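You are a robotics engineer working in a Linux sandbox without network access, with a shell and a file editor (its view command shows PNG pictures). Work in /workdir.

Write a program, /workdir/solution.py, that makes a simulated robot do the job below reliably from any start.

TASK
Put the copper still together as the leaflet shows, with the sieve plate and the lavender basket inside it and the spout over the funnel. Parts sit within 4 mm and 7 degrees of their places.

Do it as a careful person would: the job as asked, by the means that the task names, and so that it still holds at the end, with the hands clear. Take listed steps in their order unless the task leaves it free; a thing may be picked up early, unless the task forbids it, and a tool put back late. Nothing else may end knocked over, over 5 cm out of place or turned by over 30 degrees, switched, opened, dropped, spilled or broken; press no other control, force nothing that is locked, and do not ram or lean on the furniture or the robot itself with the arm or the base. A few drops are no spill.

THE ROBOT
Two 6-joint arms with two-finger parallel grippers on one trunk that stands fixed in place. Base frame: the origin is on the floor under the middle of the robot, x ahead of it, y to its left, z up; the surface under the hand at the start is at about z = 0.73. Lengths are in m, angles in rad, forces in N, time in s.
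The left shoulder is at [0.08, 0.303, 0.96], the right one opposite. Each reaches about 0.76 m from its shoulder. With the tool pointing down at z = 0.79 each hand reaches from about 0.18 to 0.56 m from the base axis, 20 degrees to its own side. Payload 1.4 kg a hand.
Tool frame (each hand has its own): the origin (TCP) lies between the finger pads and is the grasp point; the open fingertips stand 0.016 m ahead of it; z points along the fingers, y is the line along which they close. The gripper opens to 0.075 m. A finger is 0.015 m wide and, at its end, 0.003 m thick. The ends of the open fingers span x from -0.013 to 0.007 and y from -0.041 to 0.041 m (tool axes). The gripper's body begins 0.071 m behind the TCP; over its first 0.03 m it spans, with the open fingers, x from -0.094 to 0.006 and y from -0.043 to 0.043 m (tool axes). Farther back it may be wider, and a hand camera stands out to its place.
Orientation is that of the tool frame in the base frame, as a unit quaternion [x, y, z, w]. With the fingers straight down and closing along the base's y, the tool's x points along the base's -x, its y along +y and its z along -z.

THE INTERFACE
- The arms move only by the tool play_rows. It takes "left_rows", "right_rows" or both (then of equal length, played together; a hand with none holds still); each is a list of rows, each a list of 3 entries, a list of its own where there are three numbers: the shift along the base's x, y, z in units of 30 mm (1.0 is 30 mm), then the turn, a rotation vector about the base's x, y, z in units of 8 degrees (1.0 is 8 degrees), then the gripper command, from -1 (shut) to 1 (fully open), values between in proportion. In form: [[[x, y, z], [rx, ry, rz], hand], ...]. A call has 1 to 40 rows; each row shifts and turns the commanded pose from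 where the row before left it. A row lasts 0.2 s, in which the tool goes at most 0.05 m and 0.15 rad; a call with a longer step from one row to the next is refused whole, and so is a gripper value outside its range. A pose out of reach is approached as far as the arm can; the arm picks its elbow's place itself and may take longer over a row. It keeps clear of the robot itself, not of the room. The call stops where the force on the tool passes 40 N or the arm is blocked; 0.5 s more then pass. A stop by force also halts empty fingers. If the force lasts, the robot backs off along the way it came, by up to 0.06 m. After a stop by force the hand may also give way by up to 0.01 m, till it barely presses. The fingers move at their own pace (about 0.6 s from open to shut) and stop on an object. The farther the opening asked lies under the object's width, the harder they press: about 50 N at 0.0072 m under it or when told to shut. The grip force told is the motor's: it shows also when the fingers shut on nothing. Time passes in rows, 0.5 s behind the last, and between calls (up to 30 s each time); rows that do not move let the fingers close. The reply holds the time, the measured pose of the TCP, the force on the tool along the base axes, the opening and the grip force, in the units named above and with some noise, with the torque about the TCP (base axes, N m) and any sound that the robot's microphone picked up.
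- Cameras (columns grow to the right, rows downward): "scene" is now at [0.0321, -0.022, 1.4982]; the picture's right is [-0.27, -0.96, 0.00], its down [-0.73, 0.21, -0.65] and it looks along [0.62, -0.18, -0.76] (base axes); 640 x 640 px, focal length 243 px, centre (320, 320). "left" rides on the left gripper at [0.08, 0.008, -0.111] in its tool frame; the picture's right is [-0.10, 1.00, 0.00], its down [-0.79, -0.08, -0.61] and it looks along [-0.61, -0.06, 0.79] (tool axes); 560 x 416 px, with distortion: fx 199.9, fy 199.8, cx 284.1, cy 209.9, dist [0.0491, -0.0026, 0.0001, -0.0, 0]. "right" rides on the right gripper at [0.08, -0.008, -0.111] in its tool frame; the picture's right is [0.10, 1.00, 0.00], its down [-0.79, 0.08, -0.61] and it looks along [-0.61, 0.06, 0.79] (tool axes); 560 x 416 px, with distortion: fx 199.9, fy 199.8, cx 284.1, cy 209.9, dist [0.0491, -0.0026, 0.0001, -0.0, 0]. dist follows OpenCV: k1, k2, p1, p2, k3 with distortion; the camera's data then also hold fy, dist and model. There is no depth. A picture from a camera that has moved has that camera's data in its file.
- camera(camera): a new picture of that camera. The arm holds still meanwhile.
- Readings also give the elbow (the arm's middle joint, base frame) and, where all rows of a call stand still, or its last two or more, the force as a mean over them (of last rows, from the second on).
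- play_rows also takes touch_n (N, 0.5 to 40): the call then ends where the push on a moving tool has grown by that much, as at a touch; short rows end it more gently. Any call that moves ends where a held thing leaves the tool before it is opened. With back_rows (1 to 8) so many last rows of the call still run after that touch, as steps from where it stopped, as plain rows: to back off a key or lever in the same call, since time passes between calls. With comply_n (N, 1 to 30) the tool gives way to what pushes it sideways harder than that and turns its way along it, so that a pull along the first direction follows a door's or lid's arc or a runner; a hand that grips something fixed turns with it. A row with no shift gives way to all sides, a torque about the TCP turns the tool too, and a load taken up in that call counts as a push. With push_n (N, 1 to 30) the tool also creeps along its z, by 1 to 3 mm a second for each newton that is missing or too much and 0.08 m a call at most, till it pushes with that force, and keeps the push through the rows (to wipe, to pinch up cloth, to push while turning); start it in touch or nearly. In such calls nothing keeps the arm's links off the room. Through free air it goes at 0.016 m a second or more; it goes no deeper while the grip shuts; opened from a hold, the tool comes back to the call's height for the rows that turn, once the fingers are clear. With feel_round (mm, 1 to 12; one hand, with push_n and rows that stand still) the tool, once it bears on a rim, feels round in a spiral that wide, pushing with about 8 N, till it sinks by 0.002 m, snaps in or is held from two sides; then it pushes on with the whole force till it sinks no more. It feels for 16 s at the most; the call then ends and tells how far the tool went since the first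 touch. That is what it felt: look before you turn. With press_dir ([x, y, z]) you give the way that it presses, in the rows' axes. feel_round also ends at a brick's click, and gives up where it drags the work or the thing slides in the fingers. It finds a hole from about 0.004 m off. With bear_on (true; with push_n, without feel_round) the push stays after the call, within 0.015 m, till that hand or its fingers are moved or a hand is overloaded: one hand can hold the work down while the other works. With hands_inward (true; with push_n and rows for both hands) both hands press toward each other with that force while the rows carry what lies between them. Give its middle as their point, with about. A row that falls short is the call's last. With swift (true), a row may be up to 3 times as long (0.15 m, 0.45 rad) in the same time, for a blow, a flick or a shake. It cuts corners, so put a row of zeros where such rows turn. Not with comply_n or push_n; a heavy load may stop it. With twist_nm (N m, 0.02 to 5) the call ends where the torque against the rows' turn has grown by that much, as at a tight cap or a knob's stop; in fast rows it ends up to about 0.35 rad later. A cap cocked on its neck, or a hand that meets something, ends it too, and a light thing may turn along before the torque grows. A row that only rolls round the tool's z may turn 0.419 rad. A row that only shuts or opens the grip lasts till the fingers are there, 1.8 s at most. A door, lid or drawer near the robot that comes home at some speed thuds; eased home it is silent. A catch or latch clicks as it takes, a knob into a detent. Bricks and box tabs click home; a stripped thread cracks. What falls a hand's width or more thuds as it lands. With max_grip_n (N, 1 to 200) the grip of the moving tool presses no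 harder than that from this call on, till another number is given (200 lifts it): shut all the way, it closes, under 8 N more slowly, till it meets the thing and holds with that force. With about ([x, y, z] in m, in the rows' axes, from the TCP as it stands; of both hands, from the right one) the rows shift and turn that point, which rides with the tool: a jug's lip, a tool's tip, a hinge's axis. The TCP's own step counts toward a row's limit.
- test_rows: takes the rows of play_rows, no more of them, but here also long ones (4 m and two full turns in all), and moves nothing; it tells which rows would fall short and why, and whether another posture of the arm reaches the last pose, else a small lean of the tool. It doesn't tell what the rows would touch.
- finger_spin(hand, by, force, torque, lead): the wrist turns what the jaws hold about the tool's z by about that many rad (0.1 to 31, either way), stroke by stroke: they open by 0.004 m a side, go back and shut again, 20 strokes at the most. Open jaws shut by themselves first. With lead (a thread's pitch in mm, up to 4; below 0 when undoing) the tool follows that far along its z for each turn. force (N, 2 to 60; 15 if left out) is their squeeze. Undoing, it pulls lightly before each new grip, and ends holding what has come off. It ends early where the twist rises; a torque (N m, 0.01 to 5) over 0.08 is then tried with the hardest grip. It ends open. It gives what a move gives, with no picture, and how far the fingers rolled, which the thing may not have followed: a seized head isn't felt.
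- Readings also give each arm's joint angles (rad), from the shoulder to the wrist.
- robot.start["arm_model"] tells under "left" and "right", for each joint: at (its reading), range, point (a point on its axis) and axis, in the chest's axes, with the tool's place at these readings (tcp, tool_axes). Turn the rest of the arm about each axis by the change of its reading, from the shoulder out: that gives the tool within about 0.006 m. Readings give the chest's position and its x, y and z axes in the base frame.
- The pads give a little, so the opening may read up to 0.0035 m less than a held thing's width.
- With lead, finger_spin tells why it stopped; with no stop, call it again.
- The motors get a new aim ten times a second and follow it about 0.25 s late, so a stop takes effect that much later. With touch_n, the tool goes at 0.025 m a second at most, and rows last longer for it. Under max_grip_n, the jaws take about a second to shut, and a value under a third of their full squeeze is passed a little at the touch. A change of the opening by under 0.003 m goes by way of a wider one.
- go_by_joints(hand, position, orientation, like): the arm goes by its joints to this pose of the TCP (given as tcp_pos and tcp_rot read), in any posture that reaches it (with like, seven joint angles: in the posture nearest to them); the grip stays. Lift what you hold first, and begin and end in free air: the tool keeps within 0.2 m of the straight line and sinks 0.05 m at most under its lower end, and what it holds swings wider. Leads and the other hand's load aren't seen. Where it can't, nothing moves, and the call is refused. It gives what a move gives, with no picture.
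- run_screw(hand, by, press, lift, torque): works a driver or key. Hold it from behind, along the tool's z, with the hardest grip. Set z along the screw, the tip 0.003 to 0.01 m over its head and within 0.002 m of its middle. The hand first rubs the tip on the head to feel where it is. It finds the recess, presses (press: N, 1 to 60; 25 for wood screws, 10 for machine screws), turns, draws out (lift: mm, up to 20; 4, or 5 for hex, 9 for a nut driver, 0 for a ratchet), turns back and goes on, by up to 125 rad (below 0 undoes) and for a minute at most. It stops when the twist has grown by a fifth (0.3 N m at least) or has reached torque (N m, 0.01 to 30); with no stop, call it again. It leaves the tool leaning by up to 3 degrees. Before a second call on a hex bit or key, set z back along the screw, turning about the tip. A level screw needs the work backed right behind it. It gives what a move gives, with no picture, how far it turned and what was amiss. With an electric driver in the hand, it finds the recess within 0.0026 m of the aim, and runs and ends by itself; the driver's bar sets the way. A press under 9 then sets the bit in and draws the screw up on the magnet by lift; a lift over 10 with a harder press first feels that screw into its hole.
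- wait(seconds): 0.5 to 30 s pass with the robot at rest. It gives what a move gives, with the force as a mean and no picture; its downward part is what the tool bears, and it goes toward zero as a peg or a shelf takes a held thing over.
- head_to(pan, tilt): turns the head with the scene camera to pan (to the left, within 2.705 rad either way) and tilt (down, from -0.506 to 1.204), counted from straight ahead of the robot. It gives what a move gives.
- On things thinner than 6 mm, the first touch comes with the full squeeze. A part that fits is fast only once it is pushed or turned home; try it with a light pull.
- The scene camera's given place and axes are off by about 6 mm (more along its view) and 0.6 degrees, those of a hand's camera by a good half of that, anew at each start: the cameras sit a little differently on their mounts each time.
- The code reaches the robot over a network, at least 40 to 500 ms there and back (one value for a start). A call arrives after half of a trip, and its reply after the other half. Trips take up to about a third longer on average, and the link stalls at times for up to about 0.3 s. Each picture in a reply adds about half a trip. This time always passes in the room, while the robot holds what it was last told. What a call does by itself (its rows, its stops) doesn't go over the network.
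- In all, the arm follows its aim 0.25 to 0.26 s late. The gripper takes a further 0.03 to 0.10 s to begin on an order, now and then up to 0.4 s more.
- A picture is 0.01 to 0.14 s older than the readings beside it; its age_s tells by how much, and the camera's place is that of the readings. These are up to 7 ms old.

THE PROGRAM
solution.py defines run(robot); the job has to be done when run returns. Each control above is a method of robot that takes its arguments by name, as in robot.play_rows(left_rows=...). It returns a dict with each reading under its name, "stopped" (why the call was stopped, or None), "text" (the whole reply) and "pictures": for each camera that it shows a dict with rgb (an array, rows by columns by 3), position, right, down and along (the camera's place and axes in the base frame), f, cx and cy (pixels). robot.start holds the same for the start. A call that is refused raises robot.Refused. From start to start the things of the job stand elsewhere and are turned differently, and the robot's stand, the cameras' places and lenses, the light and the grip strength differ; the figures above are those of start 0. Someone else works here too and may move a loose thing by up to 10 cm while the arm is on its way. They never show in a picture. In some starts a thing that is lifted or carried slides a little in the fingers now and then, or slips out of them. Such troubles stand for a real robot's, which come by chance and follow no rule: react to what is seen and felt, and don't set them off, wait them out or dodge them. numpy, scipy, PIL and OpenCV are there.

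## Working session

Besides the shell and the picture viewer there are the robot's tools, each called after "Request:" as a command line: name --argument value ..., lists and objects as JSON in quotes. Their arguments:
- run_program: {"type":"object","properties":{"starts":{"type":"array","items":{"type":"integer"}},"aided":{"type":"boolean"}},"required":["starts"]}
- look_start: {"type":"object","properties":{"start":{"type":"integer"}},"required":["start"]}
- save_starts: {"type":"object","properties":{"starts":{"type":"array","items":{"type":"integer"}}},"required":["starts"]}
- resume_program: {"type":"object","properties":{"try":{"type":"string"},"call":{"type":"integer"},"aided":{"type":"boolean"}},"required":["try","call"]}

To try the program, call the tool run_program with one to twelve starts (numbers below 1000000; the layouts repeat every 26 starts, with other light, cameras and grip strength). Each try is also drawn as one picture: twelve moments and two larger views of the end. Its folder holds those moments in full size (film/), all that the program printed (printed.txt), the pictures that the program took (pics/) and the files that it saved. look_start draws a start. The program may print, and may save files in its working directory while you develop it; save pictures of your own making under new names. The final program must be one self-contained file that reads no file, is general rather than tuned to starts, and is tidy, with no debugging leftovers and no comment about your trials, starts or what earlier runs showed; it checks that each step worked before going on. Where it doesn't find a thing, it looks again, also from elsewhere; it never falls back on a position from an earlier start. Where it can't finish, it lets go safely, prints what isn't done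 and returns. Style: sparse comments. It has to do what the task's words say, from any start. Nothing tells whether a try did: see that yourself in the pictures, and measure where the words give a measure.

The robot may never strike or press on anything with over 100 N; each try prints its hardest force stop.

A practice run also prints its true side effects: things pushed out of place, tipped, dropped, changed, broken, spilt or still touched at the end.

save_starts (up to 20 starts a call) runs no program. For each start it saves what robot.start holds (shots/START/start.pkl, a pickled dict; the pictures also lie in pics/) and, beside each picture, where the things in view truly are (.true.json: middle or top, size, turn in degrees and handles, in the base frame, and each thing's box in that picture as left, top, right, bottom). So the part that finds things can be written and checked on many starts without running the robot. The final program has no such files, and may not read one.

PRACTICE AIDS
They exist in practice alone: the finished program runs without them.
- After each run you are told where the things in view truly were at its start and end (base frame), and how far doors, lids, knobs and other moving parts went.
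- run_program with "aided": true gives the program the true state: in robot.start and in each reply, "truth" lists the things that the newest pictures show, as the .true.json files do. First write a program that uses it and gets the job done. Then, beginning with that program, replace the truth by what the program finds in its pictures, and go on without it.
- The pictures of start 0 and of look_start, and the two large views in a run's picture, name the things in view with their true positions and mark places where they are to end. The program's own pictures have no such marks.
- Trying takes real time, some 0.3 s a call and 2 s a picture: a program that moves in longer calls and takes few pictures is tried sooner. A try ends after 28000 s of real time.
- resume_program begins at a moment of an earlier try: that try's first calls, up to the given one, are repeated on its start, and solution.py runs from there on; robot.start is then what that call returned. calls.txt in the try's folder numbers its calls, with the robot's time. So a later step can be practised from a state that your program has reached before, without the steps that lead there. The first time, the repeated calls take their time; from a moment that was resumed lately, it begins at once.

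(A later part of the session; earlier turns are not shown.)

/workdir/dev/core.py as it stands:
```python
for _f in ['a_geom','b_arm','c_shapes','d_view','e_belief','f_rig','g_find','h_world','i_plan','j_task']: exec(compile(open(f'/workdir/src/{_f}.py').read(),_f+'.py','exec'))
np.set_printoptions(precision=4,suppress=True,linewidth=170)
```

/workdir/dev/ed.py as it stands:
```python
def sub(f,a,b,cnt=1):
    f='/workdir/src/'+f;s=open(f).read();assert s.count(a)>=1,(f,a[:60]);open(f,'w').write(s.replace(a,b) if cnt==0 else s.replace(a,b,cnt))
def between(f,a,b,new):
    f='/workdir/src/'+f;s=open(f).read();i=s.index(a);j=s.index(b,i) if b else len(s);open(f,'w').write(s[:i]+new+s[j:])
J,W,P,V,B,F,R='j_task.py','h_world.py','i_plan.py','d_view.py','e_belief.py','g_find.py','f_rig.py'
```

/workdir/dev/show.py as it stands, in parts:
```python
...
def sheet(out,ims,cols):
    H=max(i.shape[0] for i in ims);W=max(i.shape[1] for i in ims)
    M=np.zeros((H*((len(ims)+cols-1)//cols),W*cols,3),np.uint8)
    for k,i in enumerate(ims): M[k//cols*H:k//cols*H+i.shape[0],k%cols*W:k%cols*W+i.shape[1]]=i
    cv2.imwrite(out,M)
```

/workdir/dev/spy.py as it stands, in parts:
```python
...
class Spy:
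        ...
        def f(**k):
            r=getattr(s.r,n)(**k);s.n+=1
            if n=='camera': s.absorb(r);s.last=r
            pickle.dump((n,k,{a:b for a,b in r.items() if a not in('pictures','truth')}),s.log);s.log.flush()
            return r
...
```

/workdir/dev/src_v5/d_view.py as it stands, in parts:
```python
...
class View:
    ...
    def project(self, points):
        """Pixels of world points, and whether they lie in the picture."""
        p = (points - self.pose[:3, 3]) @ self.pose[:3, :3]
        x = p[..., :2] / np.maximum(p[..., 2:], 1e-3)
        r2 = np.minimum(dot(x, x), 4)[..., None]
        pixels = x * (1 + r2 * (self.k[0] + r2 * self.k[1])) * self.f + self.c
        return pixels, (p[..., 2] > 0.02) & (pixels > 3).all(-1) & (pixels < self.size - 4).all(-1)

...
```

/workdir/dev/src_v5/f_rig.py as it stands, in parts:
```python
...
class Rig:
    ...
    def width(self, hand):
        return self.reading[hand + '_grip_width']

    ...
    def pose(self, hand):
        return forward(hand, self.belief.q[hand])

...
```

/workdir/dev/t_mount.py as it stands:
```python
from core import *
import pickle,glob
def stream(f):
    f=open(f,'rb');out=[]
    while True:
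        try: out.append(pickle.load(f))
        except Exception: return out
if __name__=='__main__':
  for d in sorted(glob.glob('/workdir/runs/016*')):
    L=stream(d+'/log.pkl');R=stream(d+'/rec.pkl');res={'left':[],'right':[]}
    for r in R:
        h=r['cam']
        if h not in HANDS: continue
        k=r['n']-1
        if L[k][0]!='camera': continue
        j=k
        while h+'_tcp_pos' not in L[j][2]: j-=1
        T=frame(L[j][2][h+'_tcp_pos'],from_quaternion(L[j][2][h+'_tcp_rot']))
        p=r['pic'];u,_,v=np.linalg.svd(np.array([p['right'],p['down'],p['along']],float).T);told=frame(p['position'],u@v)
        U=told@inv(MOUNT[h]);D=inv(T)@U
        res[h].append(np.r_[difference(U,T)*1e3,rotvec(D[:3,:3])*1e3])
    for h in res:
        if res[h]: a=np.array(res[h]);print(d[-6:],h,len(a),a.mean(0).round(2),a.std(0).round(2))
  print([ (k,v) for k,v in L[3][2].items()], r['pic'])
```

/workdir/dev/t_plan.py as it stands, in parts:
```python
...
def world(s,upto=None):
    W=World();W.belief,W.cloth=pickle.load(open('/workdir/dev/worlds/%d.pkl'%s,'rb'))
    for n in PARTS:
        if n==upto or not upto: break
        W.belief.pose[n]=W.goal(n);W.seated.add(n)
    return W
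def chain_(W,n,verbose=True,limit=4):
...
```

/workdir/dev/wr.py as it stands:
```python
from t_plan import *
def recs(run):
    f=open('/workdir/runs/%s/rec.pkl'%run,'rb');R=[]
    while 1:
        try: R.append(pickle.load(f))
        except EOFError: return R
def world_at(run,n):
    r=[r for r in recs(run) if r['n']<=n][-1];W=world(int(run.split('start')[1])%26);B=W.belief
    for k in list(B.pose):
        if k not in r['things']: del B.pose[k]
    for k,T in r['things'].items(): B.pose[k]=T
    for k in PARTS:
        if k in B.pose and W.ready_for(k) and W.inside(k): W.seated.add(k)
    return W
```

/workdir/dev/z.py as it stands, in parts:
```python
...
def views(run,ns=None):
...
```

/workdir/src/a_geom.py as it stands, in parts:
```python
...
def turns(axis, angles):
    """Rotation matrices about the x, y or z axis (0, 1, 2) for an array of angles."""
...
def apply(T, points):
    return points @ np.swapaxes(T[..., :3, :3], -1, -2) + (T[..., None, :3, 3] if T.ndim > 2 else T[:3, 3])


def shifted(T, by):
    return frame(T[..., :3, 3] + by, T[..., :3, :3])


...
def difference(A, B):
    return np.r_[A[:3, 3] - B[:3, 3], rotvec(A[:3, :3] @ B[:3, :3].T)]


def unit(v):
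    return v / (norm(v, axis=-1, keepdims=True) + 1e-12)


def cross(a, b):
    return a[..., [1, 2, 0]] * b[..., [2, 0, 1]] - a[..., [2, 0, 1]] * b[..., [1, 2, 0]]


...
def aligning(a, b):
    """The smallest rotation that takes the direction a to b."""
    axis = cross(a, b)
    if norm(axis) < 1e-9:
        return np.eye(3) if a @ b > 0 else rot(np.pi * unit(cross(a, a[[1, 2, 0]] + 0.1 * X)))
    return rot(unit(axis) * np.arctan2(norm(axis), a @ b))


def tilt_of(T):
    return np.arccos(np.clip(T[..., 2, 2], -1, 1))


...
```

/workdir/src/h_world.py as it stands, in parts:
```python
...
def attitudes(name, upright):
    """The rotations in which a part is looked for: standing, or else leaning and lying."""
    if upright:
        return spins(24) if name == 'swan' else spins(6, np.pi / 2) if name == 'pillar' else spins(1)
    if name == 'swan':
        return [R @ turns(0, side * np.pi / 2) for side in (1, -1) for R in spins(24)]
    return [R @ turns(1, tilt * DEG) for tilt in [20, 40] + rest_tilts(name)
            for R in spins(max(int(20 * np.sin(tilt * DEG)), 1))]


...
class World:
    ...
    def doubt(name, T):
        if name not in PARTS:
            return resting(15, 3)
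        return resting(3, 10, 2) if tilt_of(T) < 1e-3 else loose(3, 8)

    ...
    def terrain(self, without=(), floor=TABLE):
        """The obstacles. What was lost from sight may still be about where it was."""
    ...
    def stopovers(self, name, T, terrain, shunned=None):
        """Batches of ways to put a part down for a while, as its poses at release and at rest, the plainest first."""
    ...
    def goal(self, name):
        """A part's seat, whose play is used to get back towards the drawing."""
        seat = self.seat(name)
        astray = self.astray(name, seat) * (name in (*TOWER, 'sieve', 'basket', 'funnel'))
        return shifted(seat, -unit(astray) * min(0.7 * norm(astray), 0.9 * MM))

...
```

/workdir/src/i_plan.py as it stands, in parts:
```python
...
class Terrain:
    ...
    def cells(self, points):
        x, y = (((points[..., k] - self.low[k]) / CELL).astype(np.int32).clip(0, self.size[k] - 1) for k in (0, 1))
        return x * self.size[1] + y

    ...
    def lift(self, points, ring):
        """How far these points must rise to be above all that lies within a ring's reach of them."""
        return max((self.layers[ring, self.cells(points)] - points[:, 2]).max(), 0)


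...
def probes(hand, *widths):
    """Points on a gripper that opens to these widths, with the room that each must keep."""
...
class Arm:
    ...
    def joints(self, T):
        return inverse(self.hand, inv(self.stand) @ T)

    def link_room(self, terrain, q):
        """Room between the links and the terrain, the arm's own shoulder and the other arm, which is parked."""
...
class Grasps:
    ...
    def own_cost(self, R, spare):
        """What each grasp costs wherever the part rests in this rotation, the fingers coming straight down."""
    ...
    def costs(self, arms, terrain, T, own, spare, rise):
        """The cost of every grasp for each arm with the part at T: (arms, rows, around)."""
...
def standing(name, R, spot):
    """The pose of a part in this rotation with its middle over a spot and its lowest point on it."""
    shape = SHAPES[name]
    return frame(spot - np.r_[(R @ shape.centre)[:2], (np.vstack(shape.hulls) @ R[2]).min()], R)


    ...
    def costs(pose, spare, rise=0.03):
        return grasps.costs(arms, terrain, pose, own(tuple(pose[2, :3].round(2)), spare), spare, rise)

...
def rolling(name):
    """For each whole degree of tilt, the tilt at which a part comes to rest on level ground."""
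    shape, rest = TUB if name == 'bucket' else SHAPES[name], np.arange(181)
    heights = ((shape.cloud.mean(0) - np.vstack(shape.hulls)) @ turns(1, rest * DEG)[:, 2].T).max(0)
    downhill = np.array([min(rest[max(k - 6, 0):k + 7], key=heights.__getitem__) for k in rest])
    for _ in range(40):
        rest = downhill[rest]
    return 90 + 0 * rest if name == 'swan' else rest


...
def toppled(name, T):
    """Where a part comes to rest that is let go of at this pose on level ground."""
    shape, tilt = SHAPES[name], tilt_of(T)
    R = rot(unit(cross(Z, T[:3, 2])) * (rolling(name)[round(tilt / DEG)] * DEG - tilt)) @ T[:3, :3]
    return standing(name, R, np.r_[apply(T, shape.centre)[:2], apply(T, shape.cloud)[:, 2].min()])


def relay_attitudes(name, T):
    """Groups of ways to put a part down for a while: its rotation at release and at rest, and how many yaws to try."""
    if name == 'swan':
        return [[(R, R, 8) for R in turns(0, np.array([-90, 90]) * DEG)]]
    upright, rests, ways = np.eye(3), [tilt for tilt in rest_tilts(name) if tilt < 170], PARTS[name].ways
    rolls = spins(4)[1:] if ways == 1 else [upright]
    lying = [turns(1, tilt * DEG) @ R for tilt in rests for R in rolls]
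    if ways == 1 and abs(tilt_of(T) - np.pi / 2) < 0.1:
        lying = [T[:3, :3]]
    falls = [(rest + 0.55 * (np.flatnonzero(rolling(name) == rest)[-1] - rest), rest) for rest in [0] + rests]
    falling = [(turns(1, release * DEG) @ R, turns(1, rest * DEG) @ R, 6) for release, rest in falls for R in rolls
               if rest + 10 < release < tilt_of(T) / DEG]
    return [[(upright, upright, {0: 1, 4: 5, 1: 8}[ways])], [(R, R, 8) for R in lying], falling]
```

```bash
cd /workdir/dev; export OMP_NUM_THREADS=1 OPENBLAS_NUM_THREADS=1; python - <<'E'
from wr import *
W=world_at('024_start10',540);B=W.belief;T=B.pose['swan'];g=grasps_of('swan',True);ter=W.terrain(['swan']);arms=[W.arm(h) for h in HANDS]
for spare in (ROOMY,TIGHT):
    own=g.own_cost(aligning(unit(T[2,:3]),Z),spare);c=g.costs(arms,ter,T,own,spare,.03)
    print(np.isfinite(own).sum(),np.isfinite(c).sum(),c.min())
    for k,r,a in np.argwhere(np.isfinite(c))[:10]: print(k,g.width[r],c[k,r,a],(T@g.poses[r,a])[:3,2].round(2),g.axis[r].ravel())
row,col=np.nonzero(np.isfinite(own));tools=T@g.poses[row,col];A=arms[1]
q,m=A.joints(np.array([tools,shifted(tools,.03*Z)]));m=m.min(0);print('reach',(m>.035).sum(),len(m));ok=m>.035
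room=g.room(ter,'right',tools[ok],row[ok],[0,TIGHT]);print(np.sort(room)[::-1][:20]*1e3)
lr=A.link_room(ter,q[:,ok]).min(0)/2;print(np.sort(lr)[::-1][:10]*1e3,np.sort(lr)[:10]*1e3)
for k in np.argsort(-room)[:6]:
    pts,keep=probes('right',g.width[row[ok][k]],g.width[row[ok][k]]+TIGHT);P=apply(tools[ok][k],pts);r=ter.room(P,6)-keep;j=r.argmin();print(g.axis[row[ok][k]].ravel(),tools[ok][k][:3,2].round(2),pts[j].round(3),P[j].round(3),r[j])
print(apply(T,np.array(SWAN_PATH)*MM).round(3))
E
```

```text
4450 8 9.249694
1 0.018000000000000002 31.621403 [ 0.38 -0.17 -0.91] [-0.06   0.     0.076 -0.06   0.     0.091]
1 0.018000000000000002 22.265121 [ 0.33 -0.44 -0.84] [-0.06   0.     0.065 -0.06   0.     0.076]
1 0.018000000000000002 9.249694 [ 0.38 -0.17 -0.91] [-0.06   0.     0.065 -0.06   0.     0.076]
1 0.018000000000000002 20.42136 [ 0.3   0.   -0.95] [-0.06   0.     0.065 -0.06   0.     0.076]
1 0.018000000000000002 14.892257 [ 0.33 -0.44 -0.84] [-0.06   0.     0.065 -0.06   0.     0.076]
1 0.018000000000000002 24.048042 [ 0.47 -0.33 -0.82] [-0.06   0.     0.065 -0.06   0.     0.076]
1 0.018000000000000002 11.434904 [ 0.38 -0.17 -0.91] [-0.06   0.     0.065 -0.06   0.     0.076]
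1 0.018000000000000002 12.955161 [ 0.3   0.   -0.95] [-0.06   0.     0.065 -0.06   0.     0.076]
2875 8 10.622939
1 0.018000000000000002 13.302609 [ 0.33 -0.44 -0.84] [-0.06   0.     0.065 -0.06   0.     0.076]
1 0.018000000000000002 11.691751 [ 0.23 -0.26 -0.94] [-0.06   0.     0.065 -0.06   0.     0.076]
1 0.018000000000000002 10.622939 [ 0.38 -0.17 -0.91] [-0.06   0.     0.065 -0.06   0.     0.076]
1 0.018000000000000002 17.456928 [ 0.18 -0.53 -0.83] [-0.06   0.     0.065 -0.06   0.     0.076]
1 0.018000000000000002 15.362782 [ 0.33 -0.44 -0.84] [-0.06   0.     0.065 -0.06   0.     0.076]
1 0.018000000000000002 13.098106 [ 0.23 -0.26 -0.94] [-0.06   0.     0.065 -0.06   0.     0.076]
1 0.018000000000000002 11.70344 [ 0.38 -0.17 -0.91] [-0.06   0.     0.065 -0.06   0.     0.076]
1 0.018000000000000002 23.217451 [ 0.3   0.   -0.95] [-0.06   0.     0.065 -0.06   0.     0.076]
reach 269 2875
[ 5.5043  5.3789  4.5267  3.8157  2.8887  2.6884  2.5326  1.1811 -1.7    -2.0797 -2.3357 -2.5297 -2.5936 -3.3132 -3.5528 -3.8598 -3.9076 -3.9292 -4.027  -4.0403]
[12.5 12.5 12.5 12.5 12.5 12.5 12.5 12.5 12.5 12.5] [ 8.5    10.5832 10.8243 11.1103 11.3156 11.5567 11.8726 12.1208 12.5    12.5   ]
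[-0.06   0.     0.065 -0.06   0.     0.076] [ 0.23 -0.26 -0.94] [0.007 0.017 0.015] [ 0.583 -0.428  0.737] 0.0055042610168457035
[-0.06   0.     0.065 -0.06   0.     0.076] [ 0.3   0.   -0.95] [ 0.007 -0.013  0.005] [ 0.592 -0.453  0.752] 0.005378924574170794
[-0.06   0.     0.065 -0.06   0.     0.076] [ 0.38 -0.17 -0.91] [0.007 0.017 0.015] [ 0.584 -0.428  0.736] 0.004526744842529297
[-0.06   0.     0.065 -0.06   0.     0.076] [ 0.23 -0.26 -0.94] [0.007 0.017 0.015] [ 0.583 -0.428  0.735] 0.003815721035003662
[-0.06   0.     0.065 -0.06   0.     0.076] [ 0.38 -0.17 -0.91] [0.007 0.017 0.015] [ 0.584 -0.428  0.734] 0.0028886899948120117
[-0.06   0.     0.065 -0.06   0.     0.076] [ 0.33 -0.44 -0.84] [0.007 0.017 0.015] [ 0.583 -0.432  0.734] 0.002688358783721924
[[ 0.599 -0.445  0.744]
 [ 0.611 -0.458  0.738]
 [ 0.618 -0.474  0.735]
 [ 0.62  -0.496  0.733]
 [ 0.617 -0.517  0.735]
 [ 0.607 -0.539  0.739]
 [ 0.595 -0.556  0.744]
 [ 0.586 -0.565  0.748]
 [ 0.577 -0.569  0.752]]
```

```bash
cd /workdir/dev; export OMP_NUM_THREADS=1 OPENBLAS_NUM_THREADS=1; python - <<'E'
from wr import *
W=world_at('024_start10',540);B=W.belief;T=B.pose['swan'];g=grasps_of('swan',True);ter=W.terrain(['swan']);arms=[W.arm(h) for h in HANDS];spare=ROOMY
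own=functools.cache(lambda up,spare:g.own_cost(aligning(unit(np.array(up)),Z),spare))
co=lambda P,sp=spare,rise=.03:g.costs(arms,ter,P,own(tuple(P[2,:3].round(2)),sp),sp,rise)
first=co(T);goal=W.goal('swan');last=co(goal,LET_GO*spare,ter.lift(apply(goal,SHAPES['swan'].cloud),3)+.02);print(np.isfinite(last).sum((1,2)))
L=(T@g.poses)[...,:3,2];gl=(goal@g.poses)[...,:3,2];ok=np.isfinite(last).any(0);print('goal leans',np.unique((np.arccos(-gl[ok][:,2])/DEG).round()), 'max |y comp| in part frame',abs(g.poses[ok][:,1,2]).max())
for b in W.stopovers('swan',T,ter):
    print('batch',len(b))
    a=[];c=[]
    for rel,rest in b:
        p=co(rel);a.append((first+p).min());c.append((p+last).min())
    print(np.sort(a)[:8].round(),np.sort(c)[:8].round())
E
```

```text
[ 260 2007]
goal leans [ 0.  2. 10. 12. 13. 14. 15. 17. 18. 19. 20. 22. 23. 24. 25. 26. 27. 28. 30. 31. 32. 33. 34. 35. 36. 39. 40. 42. 43. 44. 45. 47. 49. 50. 51. 54. 55. 57. 59. 60. 61. 63.
 64. 68. 70. 72. 74. 77. 78. 80. 90.] max |y comp| in part frame 1.0
batch 9
[inf inf inf inf inf inf inf inf] [3. 3. 4. 4. 5. 5. 5. 7.]
batch 80
[inf inf inf inf inf inf inf inf] [inf inf inf inf inf inf inf inf]
batch 144
[inf inf inf inf inf inf inf inf] [35. inf inf inf inf inf inf inf]
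```

```bash
cd /workdir/dev; python - <<'E'
from ed import *
sub(P,"    return 90 + 0 * rest if name == 'swan' else rest\n","    return rest\n")
sub(P,'''    shape, tilt = SHAPES[name], tilt_of(T)
    R = rot(unit(cross(Z, T[:3, 2])) * (rolling(name)[round(tilt / DEG)] * DEG - tilt)) @ T[:3, :3]
    return standing(name, R, np.r_''','''    shape, tilt = SHAPES[name], tilt_of(T)
    fall = rot(unit(cross(Z, T[:3, 2])) * (rolling(name)[round(tilt / DEG)] * DEG - tilt))
    if name == 'swan':
        fall = aligning(np.copysign(1, T[2, 1]) * T[:3, 1], Z)
    return standing(name, fall @ T[:3, :3], np.r_''')
sub(P,'''    if name == 'swan':
        return [[(R, R, 8) for R in turns(0, np.array([-90, 90]) * DEG)]]
''','''    fallen = toppled(name, T)
    as_it_is = [(T[:3, :3], fallen[:3, :3], 8)] * int(norm(difference(fallen, T)[3:]) > 5 * DEG)
    if name == 'swan':
        return [[(R, R, 12) for R in turns(0, np.array([-90, 90]) * DEG)], as_it_is]
''')
sub(P,"[(R, R, 8) for R in lying], falling]","[(R, R, 8) for R in lying], falling + as_it_is]")
E
cat > t_fall.py <<'E'
from t_plan import *
import sys
def fallen_world(s,n,rng,tilt=None):
    W=world(s,n);B=W.belief;ter=W.terrain([n]);a,b=B.pose[n][:2,3],W.goal(n)[:2,3];sh=SHAPES[n]
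    t=rolling(n)[int(np.arccos(rng.uniform(-1,1))/DEG)] if tilt is None else tilt
    while t==0: t=rolling(n)[int(np.arccos(rng.uniform(-1,1))/DEG)]
    for k in range(500):
        R=turns(2,rng.uniform(0,6.3))@(turns(0,rng.choice([-1,1])*np.pi/2) if n=='swan' else turns(1,t*DEG)@turns(2,rng.choice([.5,1,1.5])*np.pi*(n=='bucket')))
        p=a+(b-a)*rng.uniform(0,.8)+rng.normal(size=2)*.035
        T=standing(n,R,np.r_[p,0]);P=apply(T,sh.cloud);h=ter.layers[0,ter.cells(P)]
        if np.ptp(h)<MM and h.max()<TABLE+.02 and p[0]>B.pose['table'][0,3]-.33 and (ter.layers[1,ter.cells(P)]<h+MM).all():
            B.pose[n]=shifted(T,h.max()*Z);return W
if __name__=='__main__':
    seed=int(sys.argv[1]);rng=np.random.default_rng(seed)
    for rep in range(int(sys.argv[2])):
      for n in sys.argv[3:] or PARTS:
        s=rng.integers(26);W=fallen_world(s,n,rng)
        if W is None: continue
        T=W.belief.pose[n];pickle.dump((s,n,T),open('/tmp/fall_%d_%d_%s.pkl'%(seed,rep,n),'wb'))
        print('%d_%d'%(seed,rep),'L%d'%s,n[:5],'t%.0f'%(tilt_of(T)/DEG),T[:2,3].round(2),chain_(W,n,True,5),flush=True)
E
export OMP_NUM_THREADS=1 OPENBLAS_NUM_THREADS=1
(nohup python t_fall.py 1 3 > /tmp/f1.txt 2>&1 &) ; python - <<'E'
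from wr import *
W=world_at('024_start10',540);print(chain_(W,'swan',True,5))
E
(nohup python t_fall.py 2 3 > /tmp/f2.txt 2>&1 &); sleep 400; cat /tmp/f1.txt /tmp/f2.txt
```

```text
 swan w18 r>t114 c66 l24,24 217s; swan w18 r>t3 c42 l25,69 92s; swan w18 r c5 l27,30 1s;
Still running in the background as job /tmp/bash_jobs.1000/dd99661ac702 (pid 7992).
```

```bash
sleep 560; cat /tmp/f1.txt /tmp/f2.txt
```

```text
1_0 L12 flask t90 [ 0.34 -0.35]  flas w17 r c10 l30,60 1s;
1_0 L6 pilla t90 [ 0.33 -0.38]  pill w18 r>t90 c22 l0,0 7s; pill w18 r c10 l30,60 0s;
1_0 L7 burne t133 [0.45 0.  ]  burn w30 l>t90 c26 l23,40 43s; burn w30 r c16 l50,40 3s;
1_0 L17 funne t59 [ 0.6 -0.1]  funn w34 r>t59 c18 l13,1 5s; funn w34 r c5 l19,40 1s;
1_0 L0 stove t180 [0.44 0.26]  stov w58 l>t90 c14 l50,40 7s; stov w58 l c5 l30,60 2s;
1_0 L15 bucke t90 [ 0.44 -0.38]  buck w57 r>t0 c13 l40,50 29s; buck w57 r c2 l0,0 1s;
1_0 L5 boile t116 [0.49 0.01]  boil w42 l>t116 c28 l15,15 18s; boil w42 l c9 l36,80 0s;
1_0 L5 coil t91 [ 0.45 -0.49]  coil w48 r>t91 c10 l9,9 13s; coil w18 r c5 l41,50 1s;
1_0 L20 sieve t115 [ 0.39 -0.06]  siev w34 l>t115 c48T l16,20 27s; siev w12 l>t34 c27T l35,46 21s; siev w12 r c7 l20,20 0s;
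1_0 L21 colum t89 [0.37 0.31]  colu w42 l c5 l9,80 2s;
1_0 L24 baske t118 [0.32 0.32]  bask w34 l>t90 c23 l2,30 24s; bask w12 l c18 l30,60 8s;
1_0 L6 helme t55 [0.48 0.13]  helm w18 l c8 l13,50 0s;
1_0 L15 swan t90 [ 0.53 -0.28]  swan w18 r>t4 c36T l20,70 188s; swan w9 r c4 l32,28 1s;
1_0 L1 therm t90 [ 0.38 -0.44]  ther w26 r>t64 c17 l10,36 4s; ther w26 r c6 l24,40 1s;
1_1 L10 flask t90 [ 0.4  -0.52]  flas w17 r c12 l33,60 1s;
1_1 L2 pilla t90 [ 0.32 -0.41]  pill w18 r c10 l30,60 2s;
1_1 L12 burne t90 [ 0.47 -0.07]  burn w30 l>t90 c23 l20,20 14s; burn w30 r c15 l50,40 3s;
1_1 L10 funne t59 [ 0.55 -0.42]  funn w34 r c35T l41,20 4s;
1_1 L7 stove t90 [0.47 0.19]  stov w58 r c12 l41,60 1s;
1_1 L4 bucke t90 [ 0.51 -0.26]  buck w57 r>t0 c16 l33,60 22s; buck w57 r c3 l20,20 1s;
1_1 L5 boile t116 [0.51 0.08]  boil w42 r c10 l46,70 1s;
1_1 L21 coil t91 [ 0.44 -0.25]  coil w18 r c10 l41,50 1s;
1_1 L1 sieve t115 [ 0.44 -0.01]  siev w12 l>t115 c42 l5,5 21s; siev w12 l>t34 c21 l35,46 10s; siev w12 r c8 l10,10 0s;
1_1 L18 colum t89 [ 0.62 -0.11]  colu w42 r>t89 c13 l41,41 10s; colu w42 l c5 l19,70 1s;
1_1 L7 baske t90 [0.49 0.08]  bask w12 l c13 l42,50 1s;
1_1 L0 helme t122 [0.53 0.03]  helm w18 l>t71 c32 l42,17 12s; helm w18 r c7 l9,80 1s;
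1_1 L16 swan t90 [ 0.45 -0.08]  swan w9 r>t90 c54T l10,10 137s; swan w18 r c39T l42,50 127s;
1_1 L17 therm t90 [ 0.38 -0.11]  ther w26 r c7 l20,70 1s;
1_2 L16 flask t90 [ 0.42 -0.28]  flas w17 r>t90 c20 l18,10 11s; flas w17 l c10 l30,60 2s;
1_2 L22 pilla t90 [ 0.36 -0.14]  pill w18 r>t90 c39T l10,10 6s; pill w18 r c12 l30,60 1s;
1_2 L0 burne t133 [ 0.36 -0.14]  burn w30 l>t90 c24 l23,20 13s; burn w30 l>t0 c18 l40,50 4s; burn w30 r c9 l0,0 1s;
1_2 L18 funne t59 [ 0.33 -0.29]  funn w34 r c6 l1,60 0s;
1_2 L14 stove t90 [0.25 0.1 ]  stov w58 r>t90 c12 l0,0 11s; stov w58 r c6 l30,60 1s;
1_2 L24 bucke t90 [ 0.41 -0.32]  buck w57 r>t90 c19 l40,40 35s; buck w57 l>t0 c10 l30,60 30s; buck w57 r c3 l0,0 1s;
1_2 L24 boile t116 [0.49 0.37]  boil w42 l c10 l46,70 1s;
1_2 L9 coil t91 [ 0.36 -0.34]  coil w18 r c6 l21,70 2s;
1_2 L2 sieve t115 [ 0.36 -0.07]  siev w34 l>t34 c37 l47,38 28s; siev w12 l c8 l30,30 0s;
1_2 L16 colum t89 [0.4  0.31]  colu w42 l c5 l19,70 1s;
1_2 L6 baske t118 [0.3  0.18]  bask w34 r>t90 c17 l18,10 NOROUTE 16s; bask w12 r c10 l40,50 3s;
1_2 L3 helme t71 [0.5  0.02]  helm w18 r c9 l31,40 1s;
1_2 L1 swan t90 [ 0.6 -0.6]  swan w16 r>t90 c67T l20,20 120s; swan w18 r c45T l33,60 115s;
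1_2 L25 therm t64 [ 0.3  -0.22]  ther w26 r c6 l14,50 1s;
2_0 L21 flask t90 [ 0.64 -0.23]  swan w18 r>t5 c6 l30,26 14s; flas w34 r>t90 c19 l25,20 13s; flas w34 r c9 l40,50 1s;
2_0 L25 pilla t90 [ 0.4  -0.22]  pill w18 r c15 l30,60 4s;
2_0 L17 burne t90 [0.48 0.07]  burn w30 l>t90 c22 l20,20 6s; burn w30 l c15 l50,40 3s;
2_0 L4 funne t59 [ 0.53 -0.28]  funn w34 r c9 l13,60 0s;
2_0 L24 stove t180 [0.41 0.24]  stov w58 l>t90 c15 l50,40 12s; stov w58 l c4 l30,60 3s;
2_0 L6 bucke t180 [ 0.38 -0.35]  buck w57 r>t117 c23 l50,18 149s; buck w57 r>t0 c10 l40,50 28s; buck w57 r c2 l0,0 1s;
2_0 L11 boile t116 [0.41 0.32]  boil w42 l c11 l26,90 4s;
2_0 L15 coil t91 [ 0.55 -0.2 ]  coil w48 r>t91 c12 l1,1 13s; coil w18 r c5 l31,60 1s;
2_0 L13 sieve t115 [0.57 0.12]  siev w12 l>t34 c39 l45,38 33s; siev w12 r c8 l30,30 0s;
2_0 L15 colum t180 [0.32 0.06]  colu w42 l>t89 c13 l50,41 NOROUTE 23s; colu w42 l c5 l19,70 2s;
2_0 L21 baske t90 [0.38 0.13]  bask w34 l>t90 c16 l30,30 10s; bask w12 r c9 l30,60 1s;
2_0 L23 helme t122 [0.26 0.1 ]  helm w55 l>t71 c23 l12,42 9s; helm w18 l c9 l17,80 1s;
2_0 L15 swan t90 [ 0.49 -0.31]  swan w18 r>t4 c36T l20,70 187s; swan w9 r c4 l32,28 1s;
2_0 L15 therm t64 [ 0.29 -0.07]  ther w26 l c7 l4,60 1s;
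2_1 L6 flask t90 [ 0.35 -0.38]  flas w34 r>t90 c14 l0,0 10s; flas w17 r c9 l30,60 1s;
2_1 L10 pilla t90 [ 0.3  -0.54]  pill w18 r>t90 c24 l0,0 4s; pill w18 r c11 l30,60 1s;
2_1 L17 burne t90 [ 0.39 -0.01]  burn w30 l c15 l50,40 3s;
2_1 L5 funne t180 [ 0.6  -0.26]  funn w9 r>t93 c30 l50,40 11s; funn w34 r c6 l9,50 0s;
2_1 L25 stove t90 [0.4  0.19]  stov w58 l c11 l33,60 1s;
2_1 L9 bucke t90 [ 0.34 -0.12]  buck w57 r>t0 c17 l50,40 25s; buck w57 r c2 l10,10 1s;
2_1 L20 boile t116 [0.55 0.04]  boil w42 l c14 l56,60 1s;
2_1 L20 coil t91 [ 0.39 -0.34]  coil w18 r c14 l30,90 6s;
2_1 L20 sieve t115 [0.4  0.01]  siev w12 r>t115 c36 l5,5 19s; siev w12 r>t34 c21 l35,46 11s; siev w12 r c7 l20,20 1s;
2_1 L25 colum t89 [0.34 0.11]  colu w42 l c5 l39,50 1s;
2_1 L24 baske t118 [0.3  0.25]  bask w34 l>t90 c24 l18,10 11s; bask w12 l c18 l30,60 5s;
2_1 L25 helme t122 [0.51 0.13]  helm w55 l>t71 c28 l26,51 38s; helm w18 r c7 l21,50 2s;
```

```bash
cd /workdir/dev; cat z2.py; grep -h ' stove \| pillar ' ../runs/024_start16/notes.txt | cut -c1-60 | head -40; tail -n 3 /tmp/f2.txt
```

```text
"""z2.py part radius zfrac run:n ... overlay crops round a point on the part's axis"""
from z import *
ims=[];name=sys.argv[1];rad=float(sys.argv[2])*MM;zf=float(sys.argv[3])
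for a in sys.argv[4:]:
    run,ns=a.split(':')
    for r,v in views(run,[int(n) for n in ns.split(',')]):
        c=apply(r['things'][name],SHAPES[name].centre*(1,1,zf));p=v.project(c)[0];k=rad*v.f[0]/((c-v.pose[:3,3])@v.pose[:3,2])
        im=draw(v,300/(2*k),(p[0]-k,p[1]-k,p[0]+k+1,p[1]+k+1),dots=1)[:300,:300][::-1,::-1].copy();cv2.putText(im,'%s %d %s'%(run[-3:],r['n'],r['tag']),(3,15),0,.5,(0,255,255),1);ims.append(im)
sheet('/workdir/pics/a.png',ims,4)
 65 pillar   plan right c5.1 lean 0 0 True
 67 pillar   inspect   F0 1 -0 w36 | pill 0.74/61 base 0.77/
 67 pillar   fault 52.83
 69 pillar   hover     e1.2 -0.0 73.5 r0.7 F-1 -0 0 w36 | pi
 73 pillar   at grasp  e0.0 -1.1 7.1 r0.9 F0 -0 0 w36 | pill
 76 pillar   shut 17.2 of 18.0 e0.1 -0.0 -0.7 r0.6
 78 pillar   slide? 0.56 -> 0.64 [ 1.1  0.4 -2.8  0.8  0.6  
 79 pillar   lifted    F0 -1 -0 w17 | pill 0.69/105 base 0.7
 81 pillar   over      e2.1 -1.8 37.9 r0.7 F-1 -0 -1 w17 | p
 83 pillar   near      e-2.0 -0.9 31.7 r3.7 F0 0 -1 w17 | pi
 87 pillar   near      e-2.3 -1.1 21.7 r3.7 F0 -0 1 w17 | pi
 89 pillar   aligned   e-1.2 -0.9 13.7 r0.2 F-3 -2 0 w17
100 pillar   pressed gap -1.8 of 12.1 10.2/0.5 9.9/1.6 9.6/2
101 pillar   down      e-0.7 0.3 -0.9 r1.1 F0 -0 2 w17 | pil
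105 pillar   left      F-1 -1 -1 w39 | pill 0.78/57 base 0.7
107 pillar   inspect   F1 -0 0 w39 | pill 0.75/90 base 0.69/
107 pillar   fault 0.26
179 stove    plan left c2.0 lean 10 10 True
182 stove    inspect   F-1 -1 0 w74 | stov 0.65/139 base 0.5
182 stove    fault 92.61
184 stove    hover     e-0.3 2.7 39.7 r0.4 F-2 -0 -1 w74 | s
189 stove    at grasp  e-1.3 -0.4 6.0 r0.3 F-0 0 0 w74 | sto
191 stove    shut 56.9 of 58.0 e0.2 -0.3 -1.0 r0.1
193 stove    lifted    F-1 -0 -0 w57 | stov 0.61/218 | abs t
195 stove    over      e3.8 0.5 57.5 r0.5 F2 -1 -1 w57 | sto
197 stove    near      e1.2 -0.5 32.4 r0.8 F-1 -0 -1 w57 | s
202 stove    near      e-0.7 0.1 14.7 r0.5 F-0 0 -0 w57 | st
203 stove    aligned   e-0.6 0.2 9.8 r0.3 F-1 0 -1 w57
207 stove    pressed gap -0.1 of 6.1 7.0/-0.3 4.0/-0.4 0.2/0
208 stove    down      e-0.6 -0.4 -0.1 r0.4 F0 0 2 w57 | sto
212 stove    left      F-1 0 -0 w75 | stov 0.66/177 base 0.7
214 stove    inspect   F-0 0 1 w75 | stov 0.69/158 base 0.80
214 stove    fault 0.20
2_2 L17 colum t89 [0.31 0.1 ]  colu w42 r c10 l9,80 1s;
2_2 L4 baske t90 [0.44 0.18]  bask w12 l c9 l40,50 1s;
2_2 L5 helme t122 [0.43 0.11]  helm w18 r>t55 c32 l42,28 11s; helm w18 r c7 l35,20 1s;
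```

```bash
cd /workdir/dev; cat z.py | head -20; python - <<'E'
from z import *
ims=[]
for name,rad,ns in (('stove',.045,[182,184,212,214]),('pillar',.05,[67,69,79,107])):
  for r,v in views('024_start16',ns):
    c=apply(r['things'][name],SHAPES[name].centre);p=v.project(c)[0];k=rad*v.f[0]/((c-v.pose[:3,3])@v.pose[:3,2])
    M=np.array([[190/k,0,190-p[0]*190/k],[0,190/k,190-p[1]*190/k]]);im=cv2.warpAffine(v.rgb if v.rgb.dtype==np.uint8 else v.rgb.astype(np.uint8),M,(380,380),flags=cv2.INTER_CUBIC)[::-1,::-1,::-1].copy();ims.append(((im/255.)**.7*255).astype(np.uint8))
sheet('/workdir/pics/a.png',ims,4)
E
```

```text
"""zoomed raw+overlay crops of recorded views: z.py run name n1 n2 ..."""
from spy import *
from t_mount import stream
from show import *
import sys,glob,json
def views(run,ns=None):
    d='/workdir/runs/'+run;L=[l[0] for l in stream(d+'/log.pkl')];P=sorted(f for f in glob.glob(d+'/pics/*.png') if '/000_' not in f)
    for r in stream(d+'/rec.pkl'):
        if ns is not None and r['n'] not in ns: continue
        f=P[L[:r['n']].count('camera')-1];pic=dict(r['pic']);pic['rgb']=cv2.imread(f)[...,::-1]
        v=View(r['cam'],pic);v.pose,v.width,v.q,v.white=r['pose'],r['width'],r['q'],r['white']
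        v.fixed=[(f"{h}:{s}" if h==v.name else ':',sh,r['tools'][h]@frame(Y*s*v.width[h]/2)) for h in HANDS for s,sh in FINGERS.items()]+[(':',PALM,r['tools'][h]) for h in HANDS]
        v.blockers=[(n,SHAPES[n],T) for n,T in r['things'].items()]+v.fixed
        yield r,v
if __name__=='__main__':
    ims=[];name=sys.argv[2];rad=float(sys.argv[3])*MM
    for r,v in views(sys.argv[1],[int(a) for a in sys.argv[4:]]):
        c=apply(r['things'][name],SHAPES[name].centre*(1,1,.6));p=v.project(c)[0];k=rad*v.f[0]/((c-v.pose[:3,3])@v.pose[:3,2])
        for dots in (0,1):
            im=draw(v,300/(2*k),(p[0]-k,p[1]-k,p[0]+k+1,p[1]+k+1),dots=dots)[:300,:300][::-1,::-1].copy();cv2.putText(im,'%d %s'%(r['n'],r['tag']),(3,15),0,.5,(0,255,255),1);ims.append(im)
```

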